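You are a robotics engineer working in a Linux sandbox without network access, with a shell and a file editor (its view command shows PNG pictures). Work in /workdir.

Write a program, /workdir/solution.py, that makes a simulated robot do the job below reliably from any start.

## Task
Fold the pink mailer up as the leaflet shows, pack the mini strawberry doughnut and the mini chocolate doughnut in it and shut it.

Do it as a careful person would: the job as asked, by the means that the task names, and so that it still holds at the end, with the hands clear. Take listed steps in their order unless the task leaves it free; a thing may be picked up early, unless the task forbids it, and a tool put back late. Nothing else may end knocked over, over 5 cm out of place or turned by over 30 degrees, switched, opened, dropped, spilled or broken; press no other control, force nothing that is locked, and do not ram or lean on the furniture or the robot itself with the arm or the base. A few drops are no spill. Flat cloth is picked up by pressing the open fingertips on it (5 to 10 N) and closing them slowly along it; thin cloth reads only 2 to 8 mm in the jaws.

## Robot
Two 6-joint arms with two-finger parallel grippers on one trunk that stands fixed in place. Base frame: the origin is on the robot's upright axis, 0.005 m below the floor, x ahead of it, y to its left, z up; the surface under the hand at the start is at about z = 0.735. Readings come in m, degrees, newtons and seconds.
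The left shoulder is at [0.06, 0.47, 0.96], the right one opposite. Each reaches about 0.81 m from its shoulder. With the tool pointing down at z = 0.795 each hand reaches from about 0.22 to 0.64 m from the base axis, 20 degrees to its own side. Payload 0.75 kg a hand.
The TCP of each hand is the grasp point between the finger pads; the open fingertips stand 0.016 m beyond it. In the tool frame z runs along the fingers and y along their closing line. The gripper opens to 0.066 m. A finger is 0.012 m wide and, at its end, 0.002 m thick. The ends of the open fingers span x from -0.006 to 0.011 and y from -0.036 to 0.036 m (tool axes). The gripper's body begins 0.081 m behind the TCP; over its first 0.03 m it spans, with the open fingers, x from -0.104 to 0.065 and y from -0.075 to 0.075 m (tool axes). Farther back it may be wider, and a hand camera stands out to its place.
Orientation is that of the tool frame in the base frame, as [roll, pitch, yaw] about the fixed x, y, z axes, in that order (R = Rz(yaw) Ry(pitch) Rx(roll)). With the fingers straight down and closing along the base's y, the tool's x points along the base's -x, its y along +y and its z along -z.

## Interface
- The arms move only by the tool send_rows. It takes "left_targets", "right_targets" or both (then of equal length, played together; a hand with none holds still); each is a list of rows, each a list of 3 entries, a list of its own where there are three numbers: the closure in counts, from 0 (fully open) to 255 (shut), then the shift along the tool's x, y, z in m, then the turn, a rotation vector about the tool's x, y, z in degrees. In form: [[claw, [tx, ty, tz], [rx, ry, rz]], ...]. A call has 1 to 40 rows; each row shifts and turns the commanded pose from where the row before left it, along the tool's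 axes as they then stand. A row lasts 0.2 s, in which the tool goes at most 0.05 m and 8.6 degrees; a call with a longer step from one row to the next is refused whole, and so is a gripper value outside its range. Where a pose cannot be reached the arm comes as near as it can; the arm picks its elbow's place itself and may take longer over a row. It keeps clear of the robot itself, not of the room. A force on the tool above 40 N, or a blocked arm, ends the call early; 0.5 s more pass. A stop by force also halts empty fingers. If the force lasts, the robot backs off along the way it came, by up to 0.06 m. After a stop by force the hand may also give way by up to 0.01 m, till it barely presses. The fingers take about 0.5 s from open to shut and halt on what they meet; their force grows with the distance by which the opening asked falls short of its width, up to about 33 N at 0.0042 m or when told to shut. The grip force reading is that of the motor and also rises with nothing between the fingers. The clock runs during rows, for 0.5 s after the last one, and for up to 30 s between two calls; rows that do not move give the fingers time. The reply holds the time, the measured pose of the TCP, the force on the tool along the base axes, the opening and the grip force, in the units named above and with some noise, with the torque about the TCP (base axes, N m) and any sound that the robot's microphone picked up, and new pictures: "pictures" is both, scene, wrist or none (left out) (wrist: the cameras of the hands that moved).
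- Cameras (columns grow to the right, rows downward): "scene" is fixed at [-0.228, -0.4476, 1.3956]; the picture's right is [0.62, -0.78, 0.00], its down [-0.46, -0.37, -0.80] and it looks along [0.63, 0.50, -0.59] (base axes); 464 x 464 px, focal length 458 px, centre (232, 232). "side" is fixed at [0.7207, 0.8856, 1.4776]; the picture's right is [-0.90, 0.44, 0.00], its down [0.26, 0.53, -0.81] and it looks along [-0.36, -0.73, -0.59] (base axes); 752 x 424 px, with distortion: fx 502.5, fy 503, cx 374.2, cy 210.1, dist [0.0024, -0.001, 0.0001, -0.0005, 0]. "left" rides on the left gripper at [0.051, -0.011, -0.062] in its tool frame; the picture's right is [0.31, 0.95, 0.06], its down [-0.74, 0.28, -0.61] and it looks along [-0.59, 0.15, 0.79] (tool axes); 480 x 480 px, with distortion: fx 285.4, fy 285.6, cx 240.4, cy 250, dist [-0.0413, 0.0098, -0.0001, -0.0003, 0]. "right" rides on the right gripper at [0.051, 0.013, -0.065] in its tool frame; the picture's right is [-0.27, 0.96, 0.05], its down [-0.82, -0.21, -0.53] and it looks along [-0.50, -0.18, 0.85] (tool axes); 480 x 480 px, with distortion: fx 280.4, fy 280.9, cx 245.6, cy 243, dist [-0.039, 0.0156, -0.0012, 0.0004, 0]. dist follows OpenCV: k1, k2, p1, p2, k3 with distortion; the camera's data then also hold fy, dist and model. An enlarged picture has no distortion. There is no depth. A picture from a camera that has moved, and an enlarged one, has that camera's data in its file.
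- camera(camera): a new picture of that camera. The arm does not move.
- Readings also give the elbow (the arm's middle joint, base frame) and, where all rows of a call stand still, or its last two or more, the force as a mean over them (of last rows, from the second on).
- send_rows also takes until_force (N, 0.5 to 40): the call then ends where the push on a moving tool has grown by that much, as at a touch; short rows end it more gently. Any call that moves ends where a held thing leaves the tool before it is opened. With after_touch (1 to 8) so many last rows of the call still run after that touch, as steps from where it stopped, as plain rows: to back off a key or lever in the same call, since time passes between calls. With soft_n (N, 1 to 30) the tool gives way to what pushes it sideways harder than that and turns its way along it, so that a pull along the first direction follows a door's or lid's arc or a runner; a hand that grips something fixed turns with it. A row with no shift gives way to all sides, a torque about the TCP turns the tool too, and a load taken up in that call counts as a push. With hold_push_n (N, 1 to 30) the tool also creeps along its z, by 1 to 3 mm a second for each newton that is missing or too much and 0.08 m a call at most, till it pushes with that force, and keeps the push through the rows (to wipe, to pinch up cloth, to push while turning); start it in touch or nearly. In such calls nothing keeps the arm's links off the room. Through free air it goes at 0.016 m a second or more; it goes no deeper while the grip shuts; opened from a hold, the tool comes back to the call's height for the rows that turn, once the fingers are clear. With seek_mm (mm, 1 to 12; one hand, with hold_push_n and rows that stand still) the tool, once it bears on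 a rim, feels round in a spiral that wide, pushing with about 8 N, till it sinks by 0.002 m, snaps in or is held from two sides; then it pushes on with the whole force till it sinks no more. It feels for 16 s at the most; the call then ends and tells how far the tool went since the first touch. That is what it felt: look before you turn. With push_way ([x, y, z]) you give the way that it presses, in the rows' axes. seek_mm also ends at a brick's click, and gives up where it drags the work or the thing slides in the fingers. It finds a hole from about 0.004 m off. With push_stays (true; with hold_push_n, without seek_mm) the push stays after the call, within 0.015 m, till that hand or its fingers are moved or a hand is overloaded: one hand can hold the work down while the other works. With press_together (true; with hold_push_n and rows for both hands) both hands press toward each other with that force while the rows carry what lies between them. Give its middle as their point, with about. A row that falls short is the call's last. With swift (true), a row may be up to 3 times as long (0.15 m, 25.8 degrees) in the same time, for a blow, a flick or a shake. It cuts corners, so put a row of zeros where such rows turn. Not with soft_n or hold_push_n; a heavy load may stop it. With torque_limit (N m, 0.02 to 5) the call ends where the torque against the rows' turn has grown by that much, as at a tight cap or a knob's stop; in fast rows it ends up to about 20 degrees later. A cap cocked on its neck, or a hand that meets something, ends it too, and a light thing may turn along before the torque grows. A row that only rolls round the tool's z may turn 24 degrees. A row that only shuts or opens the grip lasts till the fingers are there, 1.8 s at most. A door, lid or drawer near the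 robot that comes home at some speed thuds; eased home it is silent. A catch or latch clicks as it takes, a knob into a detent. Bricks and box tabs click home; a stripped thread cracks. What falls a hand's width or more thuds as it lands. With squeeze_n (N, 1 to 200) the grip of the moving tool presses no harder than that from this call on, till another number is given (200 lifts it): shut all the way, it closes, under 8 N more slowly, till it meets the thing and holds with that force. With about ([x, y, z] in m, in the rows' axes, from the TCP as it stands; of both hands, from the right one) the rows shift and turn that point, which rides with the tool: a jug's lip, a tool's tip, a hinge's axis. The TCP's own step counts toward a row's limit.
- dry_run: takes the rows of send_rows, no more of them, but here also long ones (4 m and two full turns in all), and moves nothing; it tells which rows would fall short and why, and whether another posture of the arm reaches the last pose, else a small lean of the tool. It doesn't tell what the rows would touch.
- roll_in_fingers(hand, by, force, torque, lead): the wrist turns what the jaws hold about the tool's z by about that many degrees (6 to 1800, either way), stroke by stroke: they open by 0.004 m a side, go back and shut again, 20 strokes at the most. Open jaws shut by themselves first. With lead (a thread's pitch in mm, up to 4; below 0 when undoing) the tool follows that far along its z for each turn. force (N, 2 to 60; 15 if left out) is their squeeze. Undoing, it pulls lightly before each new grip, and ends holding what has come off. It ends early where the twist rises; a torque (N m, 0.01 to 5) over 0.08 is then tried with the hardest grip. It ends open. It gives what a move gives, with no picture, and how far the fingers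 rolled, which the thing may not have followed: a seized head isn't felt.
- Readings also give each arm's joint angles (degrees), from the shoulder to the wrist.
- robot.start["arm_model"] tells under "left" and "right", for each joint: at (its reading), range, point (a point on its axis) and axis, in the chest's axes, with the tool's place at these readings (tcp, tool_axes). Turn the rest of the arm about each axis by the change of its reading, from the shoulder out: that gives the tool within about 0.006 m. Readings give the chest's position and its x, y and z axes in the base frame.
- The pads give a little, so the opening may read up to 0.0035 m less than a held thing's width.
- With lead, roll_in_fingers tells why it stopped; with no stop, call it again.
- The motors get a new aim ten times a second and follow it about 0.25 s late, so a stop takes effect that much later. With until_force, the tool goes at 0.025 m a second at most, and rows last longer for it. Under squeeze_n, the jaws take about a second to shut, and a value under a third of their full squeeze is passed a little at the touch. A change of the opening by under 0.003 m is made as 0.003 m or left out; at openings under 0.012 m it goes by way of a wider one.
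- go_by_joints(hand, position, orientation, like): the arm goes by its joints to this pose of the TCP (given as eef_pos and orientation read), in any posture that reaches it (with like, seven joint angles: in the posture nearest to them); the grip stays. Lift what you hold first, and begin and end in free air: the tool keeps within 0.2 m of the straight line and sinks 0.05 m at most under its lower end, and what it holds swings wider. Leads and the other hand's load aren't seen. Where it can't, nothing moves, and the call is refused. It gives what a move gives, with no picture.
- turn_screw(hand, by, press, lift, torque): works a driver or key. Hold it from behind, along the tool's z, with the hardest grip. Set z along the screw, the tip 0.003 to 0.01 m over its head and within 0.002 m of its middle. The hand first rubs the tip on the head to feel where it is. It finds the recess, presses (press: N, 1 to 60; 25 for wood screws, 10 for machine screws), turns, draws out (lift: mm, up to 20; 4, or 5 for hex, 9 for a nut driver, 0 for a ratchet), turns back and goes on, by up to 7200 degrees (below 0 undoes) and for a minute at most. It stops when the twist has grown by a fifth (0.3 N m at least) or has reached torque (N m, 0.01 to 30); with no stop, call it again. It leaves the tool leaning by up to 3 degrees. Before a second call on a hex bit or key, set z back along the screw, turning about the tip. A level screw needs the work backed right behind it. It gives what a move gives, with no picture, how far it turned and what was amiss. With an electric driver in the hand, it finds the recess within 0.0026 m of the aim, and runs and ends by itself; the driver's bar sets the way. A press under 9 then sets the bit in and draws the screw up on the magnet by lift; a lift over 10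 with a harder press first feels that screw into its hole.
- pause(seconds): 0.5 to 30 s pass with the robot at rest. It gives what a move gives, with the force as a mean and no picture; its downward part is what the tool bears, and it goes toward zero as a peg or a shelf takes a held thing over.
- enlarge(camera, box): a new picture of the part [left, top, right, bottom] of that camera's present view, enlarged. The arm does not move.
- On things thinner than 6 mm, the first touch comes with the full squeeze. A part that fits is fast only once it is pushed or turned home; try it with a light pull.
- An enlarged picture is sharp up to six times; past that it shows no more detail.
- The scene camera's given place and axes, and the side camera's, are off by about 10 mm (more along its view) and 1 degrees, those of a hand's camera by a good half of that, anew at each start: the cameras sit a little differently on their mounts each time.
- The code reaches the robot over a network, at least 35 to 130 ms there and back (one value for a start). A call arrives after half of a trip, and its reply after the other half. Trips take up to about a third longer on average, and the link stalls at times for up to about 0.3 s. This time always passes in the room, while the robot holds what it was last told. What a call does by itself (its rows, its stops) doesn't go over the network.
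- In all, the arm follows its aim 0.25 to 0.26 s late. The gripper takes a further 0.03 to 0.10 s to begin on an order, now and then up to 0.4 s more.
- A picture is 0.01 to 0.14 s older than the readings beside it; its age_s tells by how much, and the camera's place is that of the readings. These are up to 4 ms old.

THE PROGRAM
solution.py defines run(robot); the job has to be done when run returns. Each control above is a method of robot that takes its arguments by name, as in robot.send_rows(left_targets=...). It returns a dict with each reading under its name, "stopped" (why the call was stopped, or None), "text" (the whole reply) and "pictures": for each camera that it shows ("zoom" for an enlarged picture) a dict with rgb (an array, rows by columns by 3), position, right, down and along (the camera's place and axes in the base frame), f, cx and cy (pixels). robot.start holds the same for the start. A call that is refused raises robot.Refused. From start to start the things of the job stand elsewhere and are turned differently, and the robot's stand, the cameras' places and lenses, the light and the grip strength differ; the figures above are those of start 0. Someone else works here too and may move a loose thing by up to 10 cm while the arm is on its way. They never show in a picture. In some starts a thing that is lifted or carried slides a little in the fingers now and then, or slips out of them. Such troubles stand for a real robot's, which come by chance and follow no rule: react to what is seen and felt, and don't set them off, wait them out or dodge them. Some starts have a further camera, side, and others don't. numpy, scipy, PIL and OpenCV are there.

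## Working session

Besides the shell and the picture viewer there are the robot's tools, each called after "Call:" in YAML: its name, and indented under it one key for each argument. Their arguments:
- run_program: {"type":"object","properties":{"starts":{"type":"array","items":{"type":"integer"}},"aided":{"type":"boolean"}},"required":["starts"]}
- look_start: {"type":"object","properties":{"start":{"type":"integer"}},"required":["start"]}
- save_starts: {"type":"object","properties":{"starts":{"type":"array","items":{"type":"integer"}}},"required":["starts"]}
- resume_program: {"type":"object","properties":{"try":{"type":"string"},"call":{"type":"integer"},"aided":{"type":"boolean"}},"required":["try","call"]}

Start 0 reads:
t: 0.0
left_eef_pos: [0.3743, 0.6496, 0.9826]
left_orientation: [-179.0, -1.8, -180.0]
left_ft_force: [-0.8, 0.3, -0.2]
left_moment: [0.06, -0.02, -0.03]
left_width: 0.066
left_gripper_force: 0.1
left_joint angles: [-29.8, 3.6, 0.0, 100.6, 0.0, 77.9, -29.8]
left_elbow: [0.128, 0.509, 1.256]
right_eef_pos: [0.4041, -0.2537, 0.9949]
right_orientation: [-179.6, -0.4, -179.9]
right_ft_force: [-0.6, 0.4, 0.4]
right_moment: [0.02, -0.04, 0.0]
right_width: 0.066
right_gripper_force: 0.2
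right_joint angles: [32.2, 10.4, 0.0, 89.2, -0.1, 81.0, 32.0]
right_elbow: [0.1551, -0.41, 1.2441]
chest position: [-0.0, -0.0001, 0.9602]
chest axes: [[1.0, 0.0, 0.0], [0.0, 1.0, 0.0], [0.0, 0.0, 1.0]]
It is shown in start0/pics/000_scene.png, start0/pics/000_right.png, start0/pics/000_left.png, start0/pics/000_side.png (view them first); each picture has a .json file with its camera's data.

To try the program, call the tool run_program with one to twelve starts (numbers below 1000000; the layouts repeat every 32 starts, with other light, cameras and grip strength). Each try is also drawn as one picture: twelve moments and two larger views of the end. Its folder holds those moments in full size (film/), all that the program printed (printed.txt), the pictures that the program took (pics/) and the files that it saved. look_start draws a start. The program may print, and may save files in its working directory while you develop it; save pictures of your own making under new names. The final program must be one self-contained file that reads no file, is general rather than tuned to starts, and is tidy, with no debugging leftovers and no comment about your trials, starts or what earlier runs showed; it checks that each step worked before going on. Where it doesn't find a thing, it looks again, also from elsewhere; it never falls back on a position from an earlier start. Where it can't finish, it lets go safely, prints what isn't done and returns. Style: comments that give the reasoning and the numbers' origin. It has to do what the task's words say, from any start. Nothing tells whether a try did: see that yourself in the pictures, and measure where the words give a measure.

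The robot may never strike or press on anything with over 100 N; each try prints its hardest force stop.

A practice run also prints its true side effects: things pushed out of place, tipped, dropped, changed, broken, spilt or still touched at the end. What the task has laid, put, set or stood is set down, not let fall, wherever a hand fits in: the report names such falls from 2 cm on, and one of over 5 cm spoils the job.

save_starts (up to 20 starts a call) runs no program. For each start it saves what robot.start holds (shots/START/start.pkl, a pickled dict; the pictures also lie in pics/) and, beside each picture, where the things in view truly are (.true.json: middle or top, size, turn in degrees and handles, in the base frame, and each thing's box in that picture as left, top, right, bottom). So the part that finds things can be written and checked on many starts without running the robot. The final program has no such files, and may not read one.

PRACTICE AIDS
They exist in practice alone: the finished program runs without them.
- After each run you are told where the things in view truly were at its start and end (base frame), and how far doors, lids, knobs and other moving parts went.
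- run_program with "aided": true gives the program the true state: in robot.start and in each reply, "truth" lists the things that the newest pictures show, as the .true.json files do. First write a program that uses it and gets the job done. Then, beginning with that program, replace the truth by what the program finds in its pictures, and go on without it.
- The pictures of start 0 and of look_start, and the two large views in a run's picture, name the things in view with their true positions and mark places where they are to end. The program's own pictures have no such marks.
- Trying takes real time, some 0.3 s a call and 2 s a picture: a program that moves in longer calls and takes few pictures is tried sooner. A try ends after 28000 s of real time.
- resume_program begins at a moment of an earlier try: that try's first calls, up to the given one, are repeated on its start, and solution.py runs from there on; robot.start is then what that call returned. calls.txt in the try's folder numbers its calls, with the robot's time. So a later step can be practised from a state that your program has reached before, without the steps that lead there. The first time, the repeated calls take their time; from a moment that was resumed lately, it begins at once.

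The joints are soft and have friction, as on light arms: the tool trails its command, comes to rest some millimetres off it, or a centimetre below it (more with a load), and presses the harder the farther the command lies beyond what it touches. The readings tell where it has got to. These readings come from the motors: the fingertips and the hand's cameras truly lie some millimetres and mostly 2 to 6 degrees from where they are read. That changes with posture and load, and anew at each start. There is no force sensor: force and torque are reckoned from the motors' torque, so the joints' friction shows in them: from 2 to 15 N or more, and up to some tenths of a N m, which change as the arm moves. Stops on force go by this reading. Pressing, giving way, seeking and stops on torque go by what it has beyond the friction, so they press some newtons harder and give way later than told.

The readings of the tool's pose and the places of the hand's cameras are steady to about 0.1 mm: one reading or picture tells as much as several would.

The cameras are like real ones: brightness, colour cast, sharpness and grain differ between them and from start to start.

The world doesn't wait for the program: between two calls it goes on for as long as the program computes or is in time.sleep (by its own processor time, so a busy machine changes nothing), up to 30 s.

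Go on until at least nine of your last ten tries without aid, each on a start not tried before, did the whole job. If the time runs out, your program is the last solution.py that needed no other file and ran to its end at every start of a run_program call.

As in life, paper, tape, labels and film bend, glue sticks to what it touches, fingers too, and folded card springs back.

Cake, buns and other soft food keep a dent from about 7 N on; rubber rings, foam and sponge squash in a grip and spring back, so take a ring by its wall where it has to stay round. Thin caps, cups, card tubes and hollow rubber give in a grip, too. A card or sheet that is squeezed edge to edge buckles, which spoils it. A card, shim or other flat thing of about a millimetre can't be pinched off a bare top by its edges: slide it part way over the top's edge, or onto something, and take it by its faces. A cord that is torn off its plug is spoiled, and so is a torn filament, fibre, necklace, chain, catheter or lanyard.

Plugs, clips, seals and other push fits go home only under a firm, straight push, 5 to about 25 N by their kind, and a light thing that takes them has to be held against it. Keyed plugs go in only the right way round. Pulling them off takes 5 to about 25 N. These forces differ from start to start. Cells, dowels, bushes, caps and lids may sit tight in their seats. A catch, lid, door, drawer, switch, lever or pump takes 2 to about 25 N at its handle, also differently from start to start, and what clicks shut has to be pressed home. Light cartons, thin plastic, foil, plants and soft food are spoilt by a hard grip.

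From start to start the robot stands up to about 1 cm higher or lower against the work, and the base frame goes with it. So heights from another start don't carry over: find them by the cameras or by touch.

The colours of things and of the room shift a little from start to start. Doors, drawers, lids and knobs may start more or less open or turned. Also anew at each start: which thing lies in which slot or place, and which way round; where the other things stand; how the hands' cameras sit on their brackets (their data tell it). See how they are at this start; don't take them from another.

```bash
cd /workdir; ls -laR . | head -50; cat start0/pics/*.json; nproc; free -g; python3 -c "import cv2, scipy, numpy; print(cv2.__version__, scipy.__version__, numpy.__version__)"
```

```text
.:
total 16
drwxr-xr-x  4 agent agent 4096 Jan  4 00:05 .
drwxr-xr-x 22 root  root  4096 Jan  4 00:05 ..
drwxr-xr-x  2 agent agent 4096 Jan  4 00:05 pics
drwxr-xr-x  3 agent agent 4096 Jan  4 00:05 start0

./pics:
total 8
drwxr-xr-x 2 agent agent 4096 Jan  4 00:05 .
drwxr-xr-x 4 agent agent 4096 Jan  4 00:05 ..

./start0:
total 12
drwxr-xr-x 3 agent agent 4096 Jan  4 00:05 .
drwxr-xr-x 4 agent agent 4096 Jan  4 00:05 ..
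drwxr-xr-x 2 agent agent 4096 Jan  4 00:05 pics

./start0/pics:
total 1376
drwxr-xr-x 2 agent agent   4096 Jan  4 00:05 .
drwxr-xr-x 3 agent agent   4096 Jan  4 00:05 ..
-rw-r--r-- 1 agent agent    276 Jan  1  1970 000_left.json
-rw-r--r-- 1 agent agent 288409 Jan  1  1970 000_left.png
-rw-r--r-- 1 agent agent    277 Jan  1  1970 000_right.json
-rw-r--r-- 1 agent agent 265637 Jan  1  1970 000_right.png
-rw-r--r-- 1 agent agent    199 Jan  1  1970 000_scene.json
-rw-r--r-- 1 agent agent 362238 Jan  1  1970 000_scene.png
-rw-r--r-- 1 agent agent    275 Jan  1  1970 000_side.json
-rw-r--r-- 1 agent agent 461863 Jan  1  1970 000_side.png
{"position": [0.3256, 0.64, 1.0466], "right": [-0.316, 0.9465, -0.0652], "down": [0.7617, 0.2941, 0.5775], "along": [0.5658, 0.1329, -0.8138], "f": 285.4, "cx": 240.4, "cy": 250.0, "fy": 285.6, "dist": [-0.0413, 0.0098, -0.0001, -0.0003, 0], "model": "radial", "age_s": 0.092}{"position": [0.3523, -0.2409, 1.0603], "right": [0.2716, 0.9609, -0.0543], "down": [0.8242, -0.2031, 0.5287], "along": [0.497, -0.1885, -0.847], "f": 280.4, "cx": 245.6, "cy": 243.0, "fy": 280.9, "dist": [-0.039, 0.0156, -0.0012, 0.0004, 0], "model": "radial", "age_s": 0.118}{"position": [-0.228, -0.4476, 1.3956], "right": [0.6238, -0.7816, 0.0], "down": [-0.4646, -0.3708, -0.8042], "along": [0.6285, 0.5016, -0.5944], "f": 457.6, "cx": 232.0, "cy": 232.0, "age_s": 0.117}{"position": [0.7207, 0.8856, 1.4776], "right": [-0.8966, 0.4428, 0.0], "down": [0.2596, 0.5257, -0.8101], "along": [-0.3587, -0.7264, -0.5863], "f": 502.5, "cx": 374.2, "cy": 210.1, "fy": 503.0, "dist": [0.0024, -0.001, 0.0001, -0.0005, 0], "model": "radial", "age_s": 0.09}2
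               total        used        free      shared  buff/cache   available
Mem:               3           0           3           0           0           3
Swap:              0           0           0
4.12.0 1.16.1 2.3.5
```

View /workdir/start0/pics/000_scene.png

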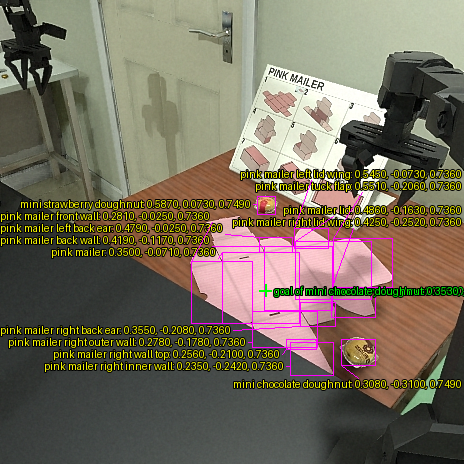

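View /workdir/start0/pics/000_side.png

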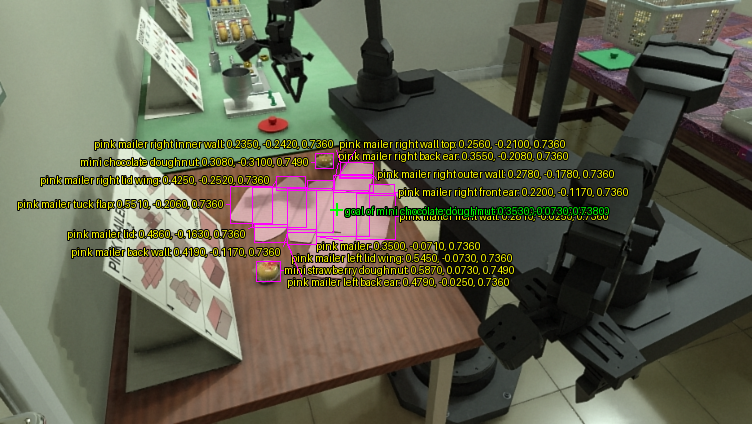

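View /workdir/start0/pics/000_left.png

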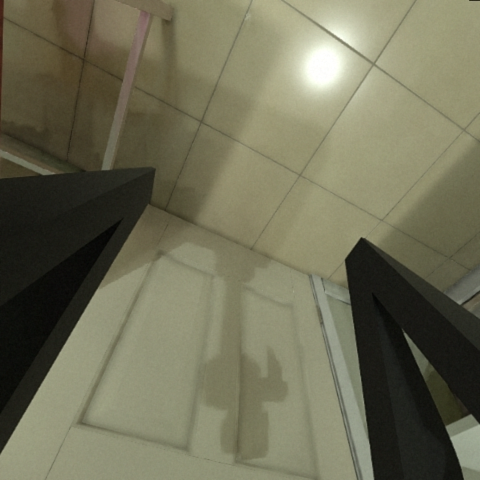

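View /workdir/start0/pics/000_right.png

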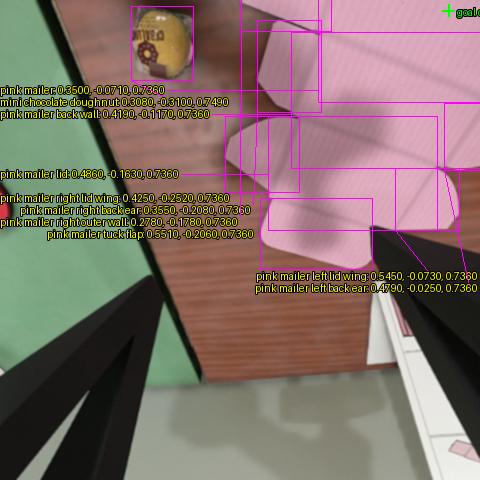

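Call:
save_starts:
  starts: [0,1,2,3,4,5,6,7,8,9,10,11,12,13,14,15]

```text
shots/0: start.pkl, pics/000_scene.true.json, pics/000_right.true.json, pics/000_left.true.json, pics/000_side.true.json
shots/1: start.pkl, pics/000_scene.true.json, pics/000_right.true.json, pics/000_left.true.json, pics/000_side.true.json
shots/2: start.pkl, pics/000_scene.true.json, pics/000_right.true.json, pics/000_left.true.json, pics/000_side.true.json
shots/3: start.pkl, pics/000_scene.true.json, pics/000_right.true.json, pics/000_left.true.json, pics/000_side.true.json
shots/4: start.pkl, pics/000_scene.true.json, pics/000_right.true.json, pics/000_left.true.json, pics/000_side.true.json
shots/5: start.pkl, pics/000_scene.true.json, pics/000_right.true.json, pics/000_left.true.json, pics/000_side.true.json
shots/6: start.pkl, pics/000_scene.true.json, pics/000_right.true.json, pics/000_left.true.json, pics/000_side.true.json
shots/7: start.pkl, pics/000_scene.true.json, pics/000_right.true.json, pics/000_left.true.json, pics/000_side.true.json
shots/8: start.pkl, pics/000_scene.true.json, pics/000_right.true.json, pics/000_left.true.json, pics/000_side.true.json
shots/9: start.pkl, pics/000_scene.true.json, pics/000_right.true.json, pics/000_left.true.json, pics/000_side.true.json
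shots/10: start.pkl, pics/000_scene.true.json, pics/000_right.true.json, pics/000_left.true.json, pics/000_side.true.json
shots/11: start.pkl, pics/000_scene.true.json, pics/000_right.true.json, pics/000_left.true.json, pics/000_side.true.json
shots/12: start.pkl, pics/000_scene.true.json, pics/000_right.true.json, pics/000_left.true.json, pics/000_side.true.json
shots/13: start.pkl, pics/000_scene.true.json, pics/000_right.true.json, pics/000_left.true.json, pics/000_side.true.json
shots/14: start.pkl, pics/000_scene.true.json, pics/000_right.true.json, pics/000_left.true.json, pics/000_side.true.json
shots/15: start.pkl, pics/000_scene.true.json, pics/000_right.true.json, pics/000_left.true.json, pics/000_side.true.json
```

Call:
save_starts:
  starts: [16,17,18,19,20,21,22,23,24,25,26,27,28,29,30,31]

```text
shots/16: start.pkl, pics/000_scene.true.json, pics/000_right.true.json, pics/000_left.true.json, pics/000_side.true.json
shots/17: start.pkl, pics/000_scene.true.json, pics/000_right.true.json, pics/000_left.true.json, pics/000_side.true.json
shots/18: start.pkl, pics/000_scene.true.json, pics/000_right.true.json, pics/000_left.true.json, pics/000_side.true.json
shots/19: start.pkl, pics/000_scene.true.json, pics/000_right.true.json, pics/000_left.true.json, pics/000_side.true.json
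shots/20: start.pkl, pics/000_scene.true.json, pics/000_right.true.json, pics/000_left.true.json, pics/000_side.true.json
shots/21: start.pkl, pics/000_scene.true.json, pics/000_right.true.json, pics/000_left.true.json, pics/000_side.true.json
shots/22: start.pkl, pics/000_scene.true.json, pics/000_right.true.json, pics/000_left.true.json, pics/000_side.true.json
shots/23: start.pkl, pics/000_scene.true.json, pics/000_right.true.json, pics/000_left.true.json, pics/000_side.true.json
shots/24: start.pkl, pics/000_scene.true.json, pics/000_right.true.json, pics/000_left.true.json, pics/000_side.true.json
shots/25: start.pkl, pics/000_scene.true.json, pics/000_right.true.json, pics/000_left.true.json, pics/000_side.true.json
shots/26: start.pkl, pics/000_scene.true.json, pics/000_right.true.json, pics/000_left.true.json, pics/000_side.true.json
shots/27: start.pkl, pics/000_scene.true.json, pics/000_right.true.json, pics/000_left.true.json, pics/000_side.true.json
shots/28: start.pkl, pics/000_scene.true.json, pics/000_right.true.json, pics/000_left.true.json, pics/000_side.true.json
shots/29: start.pkl, pics/000_scene.true.json, pics/000_right.true.json, pics/000_left.true.json, pics/000_side.true.json
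shots/30: start.pkl, pics/000_scene.true.json, pics/000_right.true.json, pics/000_left.true.json, pics/000_side.true.json
shots/31: start.pkl, pics/000_scene.true.json, pics/000_right.true.json, pics/000_left.true.json, pics/000_side.true.json
```

```bash
cd /workdir; ls -la shots/0 shots/0/pics; cat shots/0/pics/000_scene.true.json; echo; python3 -c "
import pickle
d=pickle.load(open('shots/0/start.pkl','rb'))
for k,v in d.items():
    if k!='pictures': print(k, repr(v))
for k,v in d['pictures'].items(): print(k, {a:(b if a!='rgb' else b.shape) for a,b in v.items()})
"
```

```text
shots/0:
total 2936
drwxr-xr-x  3 agent agent    4096 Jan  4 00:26 .
drwxr-xr-x 34 agent agent    4096 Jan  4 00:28 ..
drwxr-xr-x  2 agent agent    4096 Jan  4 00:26 pics
-rw-r--r--  1 agent agent 2990161 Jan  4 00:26 start.pkl

shots/0/pics:
total 1372
drwxr-xr-x 2 agent agent   4096 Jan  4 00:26 .
drwxr-xr-x 3 agent agent   4096 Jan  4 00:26 ..
-rw-r--r-- 1 agent agent    276 Jan  1  1970 000_left.json
-rw-r--r-- 1 agent agent 308489 Jan  1  1970 000_left.png
-rw-r--r-- 1 agent agent   3118 Jan  1  1970 000_left.true.json
-rw-r--r-- 1 agent agent    277 Jan  1  1970 000_right.json
-rw-r--r-- 1 agent agent 253339 Jan  1  1970 000_right.png
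-rw-r--r-- 1 agent agent   3400 Jan  1  1970 000_right.true.json
-rw-r--r-- 1 agent agent    199 Jan  1  1970 000_scene.json
-rw-r--r-- 1 agent agent 351349 Jan  1  1970 000_scene.png
-rw-r--r-- 1 agent agent   3524 Jan  1  1970 000_scene.true.json
-rw-r--r-- 1 agent agent    275 Jan  1  1970 000_side.json
-rw-r--r-- 1 agent agent 445971 Jan  1  1970 000_side.png
-rw-r--r-- 1 agent agent   3553 Jan  1  1970 000_side.true.json
{"time_s": 0.0, "things": [{"name": "pink mailer", "centre": [0.35, -0.071, 0.736], "size": [0.186, 0.095, 0.003], "yaw": -124.0, "tilt": 0, "foot_top_z": [0.735, 0.738], "box": [222, 252, 299, 323]}, {"name": "mini strawberry doughnut", "centre": [0.587, 0.073, 0.749], "size": [0.051, 0.051, 0.029], "yaw": 103.0, "tilt": 0, "foot_top_z": [0.735, 0.764], "box": [257, 196, 275, 214]}, {"name": "pink mailer inside", "top": [0.353, -0.073, 0.738], "size": [0.142, 0.068], "yaw": -124.0}, {"name": "mini chocolate doughnut", "centre": [0.308, -0.31, 0.749], "size": [0.051, 0.051, 0.029], "yaw": -119.0, "tilt": 0, "foot_top_z": [0.735, 0.764], "box": [341, 339, 375, 365]}, {"name": "pink mailer right lid wing", "centre": [0.425, -0.252, 0.736], "handles": [[0.416, -0.279, 0.736]], "moves": "turns", "axis": [-0.83, 0.56, 0.0], "pivot": [0.439, -0.23, 0.736], "now": 0.0, "shut_open": [90.0, 0.0], "box": [331, 289, 375, 317]}, {"name": "pink mailer right back ear", "centre": [0.355, -0.208, 0.736], "handles": [[0.344, -0.218, 0.736]], "moves": "turns", "axis": [-0.83, 0.56, 0.0], "pivot": [0.369, -0.192, 0.736], "now": 0.0, "shut_open": [90.0, 0.0], "box": [300, 302, 335, 326]}, {"name": "pink mailer lid", "centre": [0.486, -0.163, 0.736], "moves": "turns", "axis": [-0.56, -0.83, 0.0], "pivot": [0.448, -0.137, 0.736], "now": -0.0, "shut_open": [90.0, 0.0], "box":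 [295, 241, 371, 299]}, {"name": "pink mailer back wall", "centre": [0.419, -0.117, 0.736], "moves": "turns", "axis": [-0.56, -0.83, 0.0], "pivot": [0.389, -0.097, 0.736], "now": -0.0, "shut_open": [90.0, 0.0], "box": [264, 246, 332, 310]}, {"name": "pink mailer right outer wall", "centre": [0.278, -0.178, 0.736], "moves": "turns", "axis": [-0.83, 0.56, 0.0], "pivot": [0.298, -0.148, 0.736], "now": -0.0, "shut_open": [90.0, 0.0], "box": [252, 311, 317, 347]}, {"name": "pink mailer right wall top", "centre": [0.256, -0.21, 0.736], "moves": "turns", "axis": [-0.83, 0.56, 0.0], "pivot": [0.258, -0.207, 0.736], "now": -0.0, "shut_open": [90.0, 0.0], "box": [286, 339, 316, 349]}, {"name": "pink mailer tuck flap", "centre": [0.551, -0.206, 0.736], "handles": [[0.571, -0.22, 0.736]], "moves": "turns", "axis": [-0.56, -0.83, 0.0], "pivot": [0.524, -0.188, 0.736], "now": -0.0, "shut_open": [90.0, 0.0], "box": [333, 238, 392, 287]}, {"name": "pink mailer right inner wall", "centre": [0.235, -0.242, 0.736], "handles": [[0.22, -0.264, 0.736]], "moves": "turns", "axis": [-0.83, 0.56, 0.0], "pivot": [0.254, -0.213, 0.736], "now": -0.0, "shut_open": [90.0, 0.0], "box": [290, 342, 333, 375]}, {"name": "pink mailer right front ear", "centre": [0.22, -0.117, 0.736], "handles": [[0.215, -0.131, 0.736]], "moves": "turns", "axis": [-0.83, 0.56, 0.0], "pivot": [0.23, -0.099, 0.736], "now": -0.0, "shut_open": [90.0, 0.0]}, {"name": "pink mailer left lid wing", "centre": [0.545, -0.073, 0.736], "handles": [[0.568, -0.054, 0.736]], "moves": "turns", "axis": [0.83, -0.56, 0.0], "pivot": [0.531, -0.094, 0.736], "now": 0.0, "shut_open": [90.0, 0.0], "box": [294, 228, 328, 248]}, {"name": "pink mailer left back ear", "centre": [0.479, -0.025, 0.736], "handles": [[0.484, -0.01, 0.736]], "moves": "turns",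 "axis": [0.83, -0.56, 0.0], "pivot": [0.47, -0.043, 0.736], "now": 0.0, "shut_open": [90.0, 0.0], "box": [259, 237, 292, 252]}, {"name": "pink mailer front wall", "centre": [0.281, -0.025, 0.736], "moves": "turns", "axis": [0.56, 0.83, 0.0], "pivot": [0.31, -0.044, 0.736], "now": -0.0, "shut_open": [90.0, 0.0], "box": [191, 261, 252, 323]}]}
stopped None
text 't: 0.0\nleft_eef_pos: [0.3743, 0.6496, 0.9826]\nleft_orientation: [-179.0, -1.8, -180.0]\nleft_ft_force: [-0.8, 0.3, -0.2]\nleft_moment: [0.06, -0.02, -0.03]\nleft_width: 0.066\nleft_gripper_force: 0.1\nleft_joint angles: [-29.8, 3.6, 0.0, 100.6, 0.0, 77.9, -29.8]\nleft_elbow: [0.128, 0.509, 1.256]\nright_eef_pos: [0.4041, -0.2537, 0.9949]\nright_orientation: [-179.6, -0.4, -179.9]\nright_ft_force: [-0.6, 0.4, 0.4]\nright_moment: [0.02, -0.04, 0.0]\nright_width: 0.066\nright_gripper_force: 0.2\nright_joint angles: [32.2, 10.4, 0.0, 89.2, -0.1, 81.0, 32.0]\nright_elbow: [0.1551, -0.41, 1.2441]\nchest position: [-0.0, -0.0001, 0.9602]\nchest axes: [[1.0, 0.0, 0.0], [0.0, 1.0, 0.0], [0.0, 0.0, 1.0]]'
t 0.0
left_eef_pos [0.3743, 0.6496, 0.9826]
left_orientation [-179.0, -1.8, -180.0]
left_ft_force [-0.8, 0.3, -0.2]
left_moment [0.06, -0.02, -0.03]
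left_width 0.066
left_gripper_force 0.1
left_joint angles [-29.8, 3.6, 0.0, 100.6, 0.0, 77.9, -29.8]
left_elbow [0.128, 0.509, 1.256]
right_eef_pos [0.4041, -0.2537, 0.9949]
right_orientation [-179.6, -0.4, -179.9]
right_ft_force [-0.6, 0.4, 0.4]
right_moment [0.02, -0.04, 0.0]
right_width 0.066
right_gripper_force 0.2
right_joint angles [32.2, 10.4, 0.0, 89.2, -0.1, 81.0, 32.0]
right_elbow [0.1551, -0.41, 1.2441]
chest position [-0.0, -0.0001, 0.9602]
chest axes [[1.0, 0.0, 0.0], [0.0, 1.0, 0.0], [0.0, 0.0, 1.0]]
arm_model {'left': {'at': [-29.77, 3.64, 0.0, 100.56, -0.04, 77.91, -29.76], 'range': [[-175.0, 175.0], [-104.0, 70.0], [0.0, 0.0], [2.0, 178.0], [-175.0, 175.0], [-105.0, 126.0], [-175.0, 175.0]], 'point': [[0.06, 0.47, -0.0481], [0.06, 0.47, 0.0], [0.06, 0.47, 0.0], [0.1281, 0.509, 0.2956], [0.2964, 0.6052, 0.2466], [0.3806, 0.6534, 0.222], [0.3772, 0.6515, 0.1173]], 'axis': [[0.0, 0.0, -1.0], [-0.4965, 0.868, 0.0], [0.0, 0.0, 0.0], [-0.4965, 0.868, 0.0], [-0.8415, -0.4813, 0.2453], [-0.4963, 0.8681, 0.0007], [0.0324, 0.0177, 0.9993]], 'slides': [False, False, False, False, False, False, False], 'tcp': [0.3742, 0.6498, 0.0224], 'tool_axes': [[-0.9995, -0.0005, 0.0316], [-0.0011, 0.9998, -0.0177], [-0.0316, -0.0177, -0.9993]]}, 'right': {'at': [32.19, 10.35, 0.0, 89.2, -0.08, 81.04, 32.02], 'range': [[-175.0, 175.0], [-104.0, 70.0], [0.0, 0.0], [2.0, 178.0], [-175.0, 175.0], [-105.0, 126.0], [-175.0, 175.0]], 'point': [[0.06, -0.47, -0.048], [0.06, -0.47, 0.0], [0.06, -0.47, 0.0], [0.1552, -0.4101, 0.2844], [0.3221, -0.305, 0.2512], [0.4056, -0.2525, 0.2346], [0.4047, -0.2532, 0.1299]], 'axis': [[0.0, 0.0, 1.0], [-0.5327, 0.8463, 0.0], [0.0, 0.0, 0.0], [-0.5327, 0.8463, 0.0], [0.8345, 0.5253, -0.166], [-0.5329, 0.8462, -0.0013], [-0.0081, -0.0067, -0.9999]], 'slides':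 [False, False, False, False, False, False, False], 'tcp': [0.404, -0.2538, 0.0349], 'tool_axes': [[-1.0, -0.0023, 0.0073], [-0.0024, 1.0, -0.0066], [-0.0073, -0.0067, -1.0]]}}
scene {'position': array([-0.228 , -0.4476,  1.3956]), 'right': array([ 0.6238, -0.7816,  0.    ]), 'down': array([-0.4646, -0.3708, -0.8042]), 'along': array([ 0.6285,  0.5016, -0.5944]), 'f': 457.6, 'cx': 232.0, 'cy': 232.0, 'age_s': 0.117, 'rgb': (464, 464, 3)}
right {'position': array([ 0.3523, -0.2409,  1.0603]), 'right': array([ 0.2716,  0.9609, -0.0543]), 'down': array([ 0.8242, -0.2031,  0.5287]), 'along': array([ 0.497 , -0.1885, -0.847 ]), 'f': 280.4, 'cx': 245.6, 'cy': 243.0, 'fy': 280.9, 'dist': array([-0.039 ,  0.0156, -0.0012,  0.0004,  0.    ]), 'model': 'radial', 'age_s': 0.118, 'rgb': (480, 480, 3)}
left {'position': array([0.3256, 0.64  , 1.0466]), 'right': array([-0.316 ,  0.9465, -0.0652]), 'down': array([0.7617, 0.2941, 0.5775]), 'along': array([ 0.5658,  0.1329, -0.8138]), 'f': 285.4, 'cx': 240.4, 'cy': 250.0, 'fy': 285.6, 'dist': array([-0.0413,  0.0098, -0.0001, -0.0003,  0.    ]), 'model': 'radial', 'age_s': 0.092, 'rgb': (480, 480, 3)}
side {'position': array([0.7207, 0.8856, 1.4776]), 'right': array([-0.8966,  0.4428,  0.    ]), 'down': array([ 0.2596,  0.5257, -0.8101]), 'along': array([-0.3587, -0.7264, -0.5863]), 'f': 502.5, 'cx': 374.2, 'cy': 210.1, 'fy': 503.0, 'dist': array([ 0.0024, -0.001 ,  0.0001, -0.0005,  0.    ]), 'model': 'radial', 'age_s': 0.09, 'rgb': (424, 752, 3)}
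```

```bash
cd /workdir; python3 -c "
import json,glob,pickle
for s in range(32):
    T={}
    for f in glob.glob(f'shots/{s}/pics/*.true.json'):
        for t in json.load(open(f))['things']: T[t['name']]=t
    d=pickle.load(open(f'shots/{s}/start.pkl','rb'))
    m=T['pink mailer']
    print(s,m['centre'],m['size'],m['yaw'],T['pink mailer inside']['size'],[ (k[5:9],v['centre'][:2]) for k,v in T.items() if 'mailer' not in k], list(d['pictures']), d['pictures']['scene']['position'])
"
python3 -c "
from PIL import Image
im=Image.new('RGB',(464*4,464*4))
for s in range(16): im.paste(Image.open(f'/workdir/shots/{s}/pics/000_scene.png'),(s%4*464,s//4*464))
im.save('/workdir/pics/all_scene_a.png')
"
```

```text
0 [0.35, -0.071, 0.736] [0.186, 0.095, 0.003] -124.0 [0.142, 0.068] [('stra', [0.587, 0.073]), ('choc', [0.308, -0.31])] ['scene', 'right', 'left', 'side'] [-0.228  -0.4476  1.3956]
1 [0.27, -0.129, 0.736] [0.186, 0.095, 0.003] -123.0 [0.142, 0.068] [('stra', [0.216, -0.402]), ('choc', [0.564, -0.088]), ('et', [0.557, -0.368])] ['scene', 'right', 'left', 'side'] [0.2283 0.6295 1.6604]
2 [0.271, -0.044, 0.724] [0.186, 0.095, 0.003] -91.0 [0.142, 0.068] [('stra', [0.351, -0.298]), ('choc', [0.452, 0.161])] ['scene', 'right', 'left', 'side'] [0.3424 0.62   1.3144]
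3 [0.233, 0.08, 0.741] [0.186, 0.095, 0.003] -82.0 [0.142, 0.068] [('stra', [0.396, -0.195]), ('choc', [0.33, 0.315])] ['scene', 'right', 'left', 'side'] [ 0.7484 -0.312   1.4508]
4 [0.3, 0.021, 0.731] [0.186, 0.095, 0.003] -100.0 [0.142, 0.068] [('stra', [0.514, 0.235]), ('choc', [0.407, -0.319])] ['scene', 'right', 'left', 'side'] [-0.4077 -0.765   2.0687]
5 [0.275, 0.015, 0.729] [0.186, 0.095, 0.003] -55.0 [0.142, 0.068] [('stra', [0.501, -0.188]), ('choc', [0.234, 0.379]), ('et', [0.612, 0.282])] ['scene', 'right', 'left', 'side'] [ 0.6185 -0.5758  1.3571]
6 [0.28, 0.017, 0.727] [0.186, 0.095, 0.003] -109.0 [0.142, 0.068] [('stra', [0.472, -0.26]), ('choc', [0.51, 0.193])] ['scene', 'right', 'left', 'side'] [0.2795 0.5987 1.4273]
7 [0.278, 0.076, 0.725] [0.186, 0.095, 0.003] -84.0 [0.142, 0.068] [('stra', [0.412, 0.283]), ('choc', [0.473, -0.208])] ['scene', 'right', 'left', 'side'] [ 0.6044 -0.5705  1.3311]
8 [0.291, 0.038, 0.735] [0.186, 0.095, 0.003] -82.0 [0.142, 0.068] [('stra', [0.428, -0.237]), ('choc', [0.403, 0.265])] ['scene', 'right', 'left', 'side'] [-0.0922 -0.5167  1.8425]
9 [0.274, -0.039, 0.729] [0.186, 0.095, 0.003] -107.0 [0.142, 0.068] [('stra', [0.289, -0.301]), ('choc', [0.495, 0.172]), ('et', [0.681, -0.086])] ['scene', 'right', 'left', 'side'] [0.1861 0.8759 1.5889]
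10 [0.242, -0.035, 0.74] [0.186, 0.095, 0.003] -76.0 [0.142, 0.068] [('stra', [0.286, -0.34]), ('choc', [0.485, 0.202]), ('et', [0.643, -0.198])] ['scene', 'right', 'left', 'side'] [0.153  0.9537 1.5125]
11 [0.353, -0.076, 0.726] [0.186, 0.095, 0.003] -115.0 [0.142, 0.068] [('stra', [0.578, -0.342]), ('choc', [0.568, 0.105])] ['scene', 'right', 'left', 'side'] [0.1919 0.8801 1.5803]
12 [0.35, -0.019, 0.722] [0.186, 0.095, 0.003] -85.0 [0.142, 0.068] [('stra', [0.432, 0.297]), ('choc', [0.451, -0.253])] ['scene', 'right', 'left', 'side'] [-0.1957  0.4159  1.2765]
13 [0.266, -0.044, 0.729] [0.186, 0.095, 0.003] -61.0 [0.142, 0.068] [('stra', [0.371, 0.231]), ('choc', [0.377, -0.366])] ['scene', 'right', 'left', 'side'] [0.4689 0.5333 1.419 ]
14 [0.274, -0.198, 0.73] [0.186, 0.095, 0.003] -95.0 [0.142, 0.068] [('stra', [0.462, -0.446]), ('choc', [0.479, 0.036])] ['scene', 'right', 'left', 'side'] [0.9302 1.068  1.6206]
15 [0.348, -0.014, 0.739] [0.186, 0.095, 0.003] -94.0 [0.142, 0.068] [('stra', [0.525, 0.249]), ('choc', [0.4, -0.338])] ['scene', 'right', 'left', 'side'] [ 0.1151 -0.6543  1.3738]
16 [0.341, 0.099, 0.734] [0.186, 0.095, 0.003] -77.0 [0.142, 0.068] [('stra', [0.43, -0.265]), ('choc', [0.509, 0.283])] ['scene', 'right', 'left', 'side'] [ 0.3031 -0.7074  1.3358]
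17 [0.315, 0.11, 0.733] [0.186, 0.095, 0.003] -82.0 [0.142, 0.068] [('stra', [0.522, -0.174]), ('choc', [0.459, 0.32])] ['scene', 'right', 'left', 'side'] [0.3103 0.9302 1.6813]
18 [0.32, -0.154, 0.724] [0.186, 0.095, 0.003] -99.0 [0.142, 0.068] [('stra', [0.387, -0.396]), ('choc', [0.414, 0.118])] ['scene', 'right', 'left', 'side'] [ 0.0574 -0.701   1.3632]
19 [0.285, 0.027, 0.728] [0.186, 0.095, 0.003] -84.0 [0.142, 0.068] [('stra', [0.436, -0.265]), ('choc', [0.507, 0.232])] ['scene', 'right', 'left', 'side'] [0.2945 0.6585 1.3698]
20 [0.348, -0.013, 0.736] [0.186, 0.095, 0.003] -67.0 [0.142, 0.068] [('stra', [0.312, 0.261]), ('choc', [0.628, -0.222]), ('r li', [0.609, -0.552])] ['scene', 'right', 'left', 'side'] [ 0.1605 -0.7153  1.6858]
21 [0.25, 0.077, 0.729] [0.186, 0.095, 0.003] -91.0 [0.142, 0.068] [('stra', [0.424, -0.146]), ('choc', [0.378, 0.255])] ['scene', 'right', 'left', 'side'] [ 0.1387 -0.6133  1.2768]
22 [0.275, -0.093, 0.723] [0.186, 0.095, 0.003] -107.0 [0.142, 0.068] [('stra', [0.418, 0.084]), ('choc', [0.313, -0.335]), ('et', [0.645, -0.153])] ['scene', 'right', 'left', 'side'] [0.0677 1.2259 1.6237]
23 [0.231, -0.011, 0.723] [0.186, 0.095, 0.003] -99.0 [0.142, 0.068] [('stra', [0.321, -0.313]), ('choc', [0.33, 0.278])] ['scene', 'right', 'left', 'side'] [0.7826 0.7253 1.6659]
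24 [0.252, 0.043, 0.732] [0.186, 0.095, 0.003] -88.0 [0.142, 0.068] [('stra', [0.363, -0.232]), ('choc', [0.454, 0.239])] ['scene', 'right', 'left', 'side'] [0.478  0.6557 1.3078]
25 [0.289, -0.044, 0.735] [0.186, 0.095, 0.003] -125.0 [0.142, 0.068] [('stra', [0.447, -0.284]), ('choc', [0.452, 0.17])] ['scene', 'right', 'left', 'side'] [0.5843 0.5145 1.3922]
26 [0.337, 0.201, 0.737] [0.186, 0.095, 0.003] -95.0 [0.142, 0.068] [('stra', [0.464, 0.395]), ('choc', [0.488, -0.086])] ['scene', 'right', 'left', 'side'] [0.0265 0.6954 1.4041]
27 [0.306, -0.038, 0.741] [0.186, 0.095, 0.003] -105.0 [0.142, 0.068] [('stra', [0.498, -0.334]), ('choc', [0.477, 0.163])] ['scene', 'right', 'left', 'side'] [ 0.1885 -0.6885  1.4481]
28 [0.379, -0.125, 0.729] [0.186, 0.095, 0.003] -100.0 [0.142, 0.068] [('stra', [0.507, 0.1]), ('choc', [0.533, -0.326])] ['scene', 'right', 'left', 'side'] [0.293  0.8733 1.4981]
29 [0.302, -0.149, 0.735] [0.186, 0.095, 0.003] -95.0 [0.142, 0.068] [('stra', [0.516, -0.454]), ('choc', [0.602, 0.064])] ['scene', 'right', 'left', 'side'] [0.4875 0.373  1.5323]
30 [0.295, -0.091, 0.727] [0.186, 0.095, 0.003] -101.0 [0.142, 0.068] [('stra', [0.453, -0.432]), ('choc', [0.488, 0.095])] ['scene', 'right', 'left', 'side'] [0.1804 0.8286 1.5524]
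31 [0.281, -0.032, 0.74] [0.186, 0.095, 0.003] -69.0 [0.142, 0.068] [('stra', [0.371, -0.299]), ('choc', [0.443, 0.271])] ['scene', 'right', 'left', 'side'] [ 0.1122 -0.699   1.3112]
```

View /workdir/pics/all_scene_a.png

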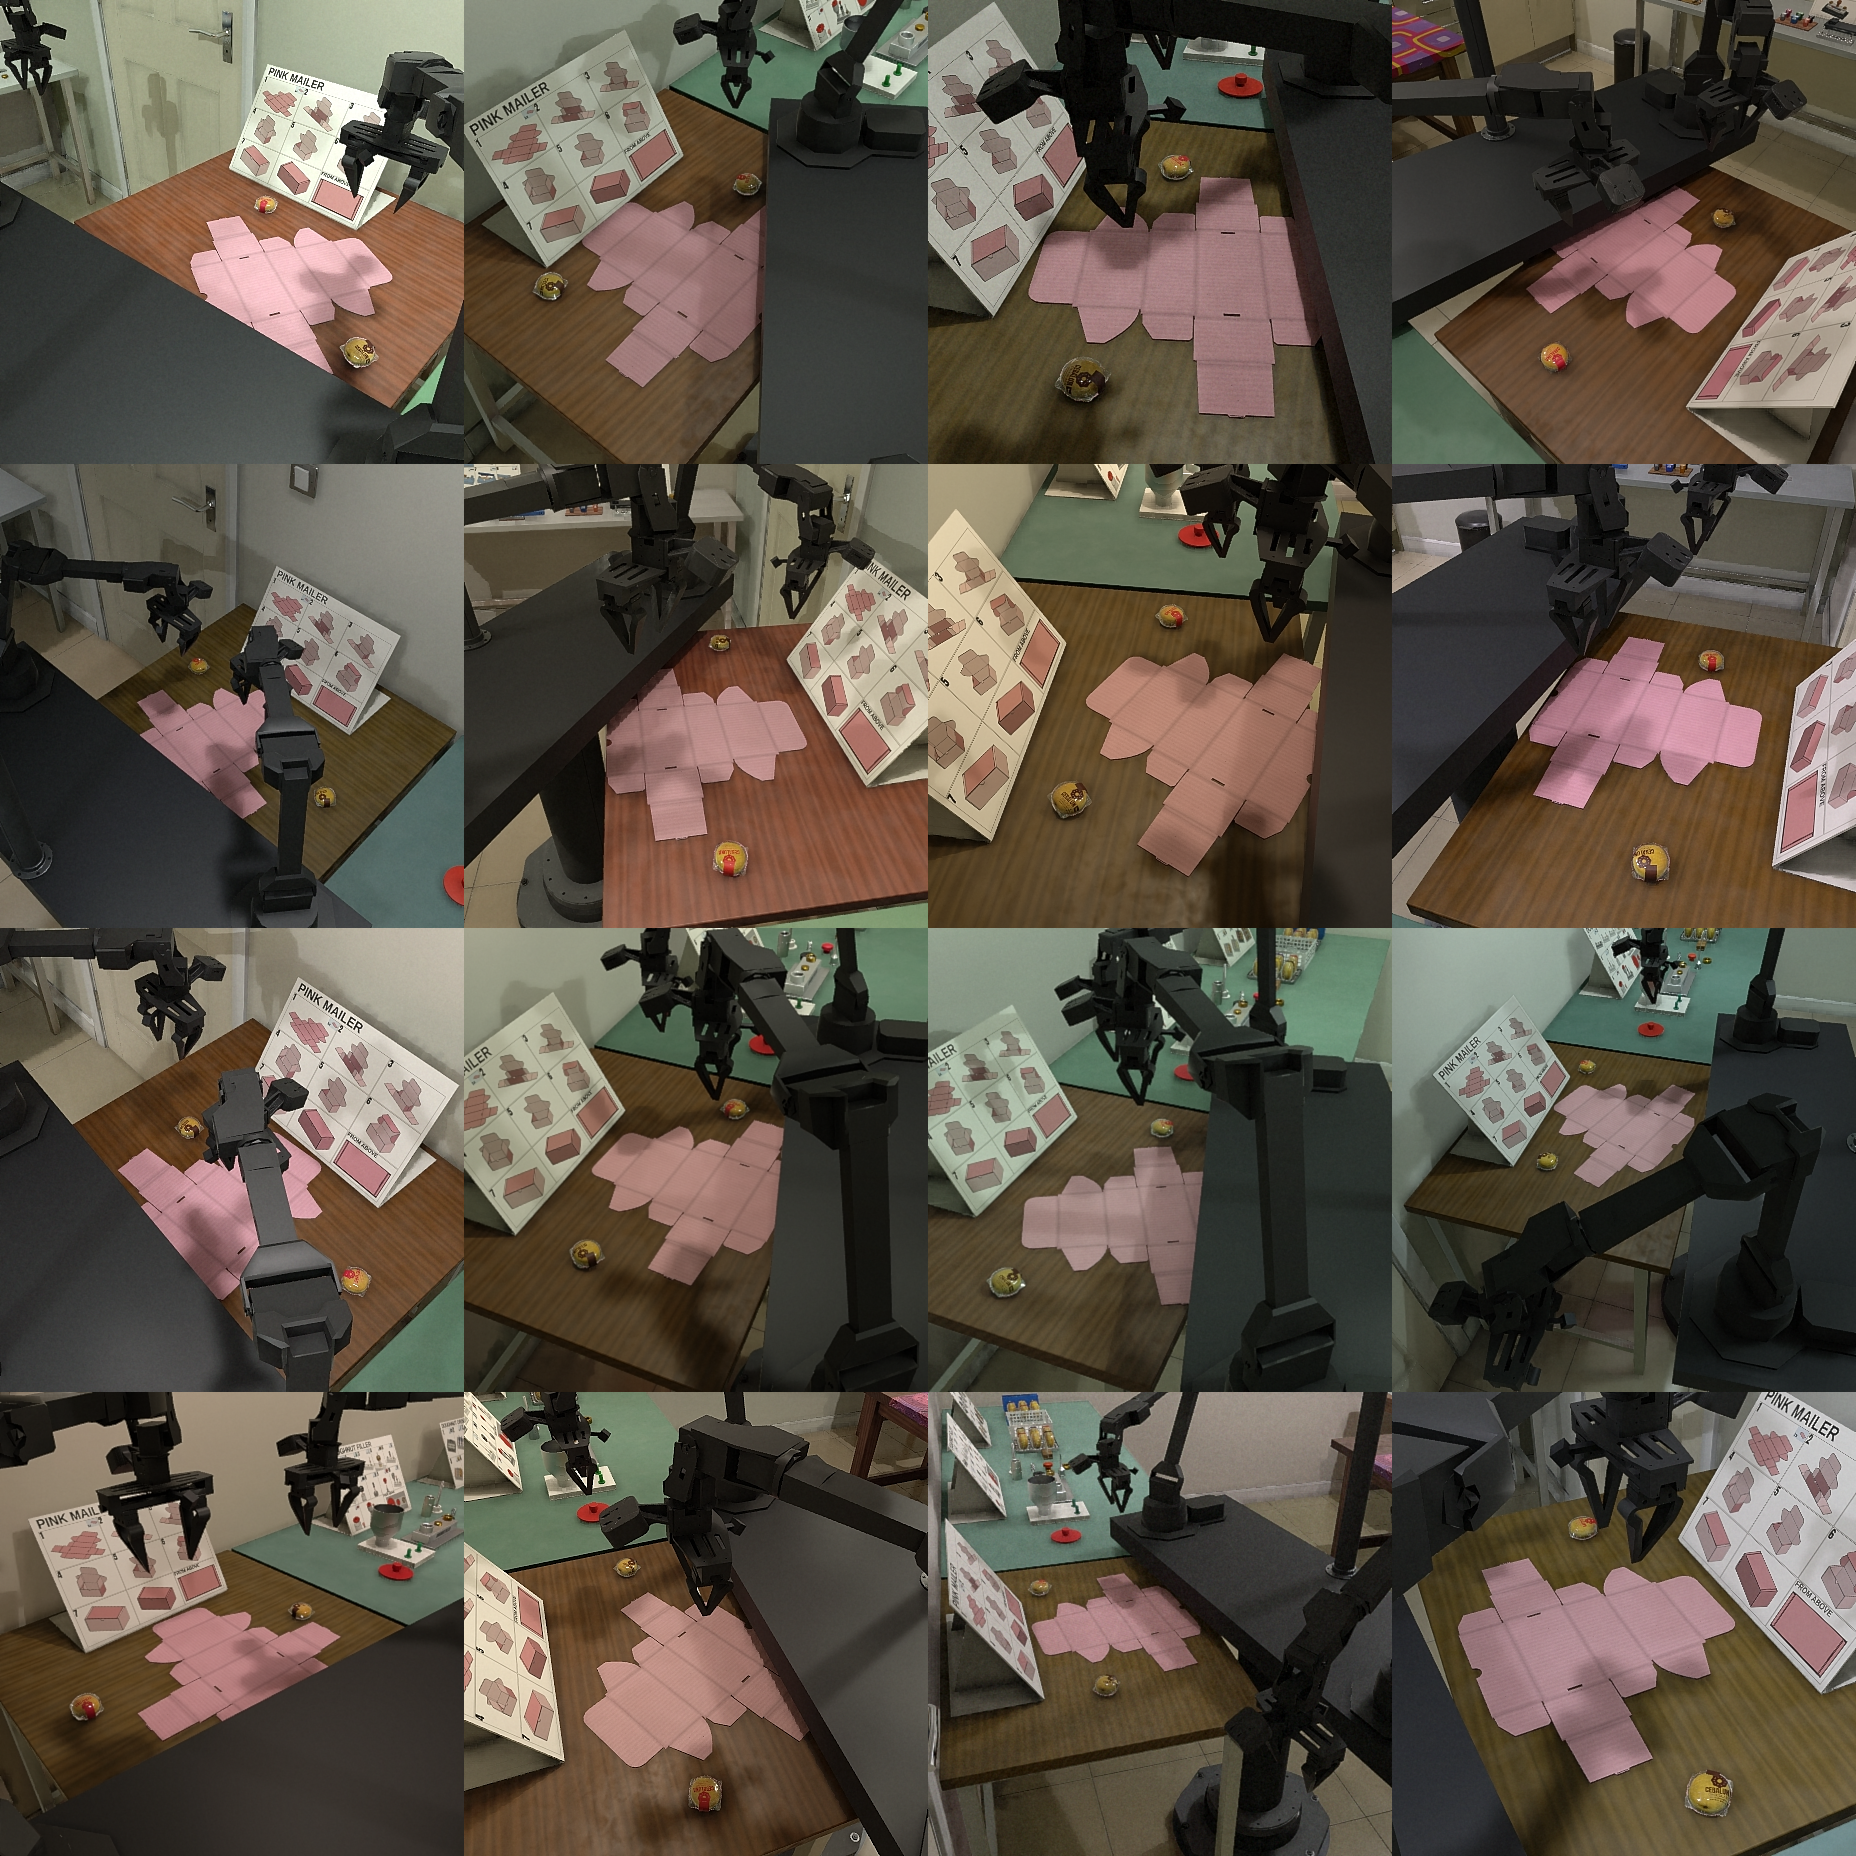

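```bash
cd /workdir; cat > solution.py <<'E'
import json
def run(robot):
    print(json.dumps(robot.start.get('truth')))
    r=robot.enlarge(camera='scene', box=[225,60,395,230])
    print({k:v for k,v in r.items() if k not in('pictures','truth')})
    print({k:(v if k!='rgb' else v.shape) for k,v in r['pictures']['zoom'].items()})
    r=robot.send_rows(right_targets=[[0,[0,-0.04,0],[0,0,0]]]*5)
    print(r['text'])
    r=robot.enlarge(camera='scene', box=[225,60,405,240])
    r=robot.enlarge(camera='scene', box=[250,70,340,160])
    r=robot.enlarge(camera='scene', box=[310,90,400,180])
    r=robot.enlarge(camera='scene', box=[180,180,400,400])
    print(dir(robot))
E
```

```text
(no output)
```

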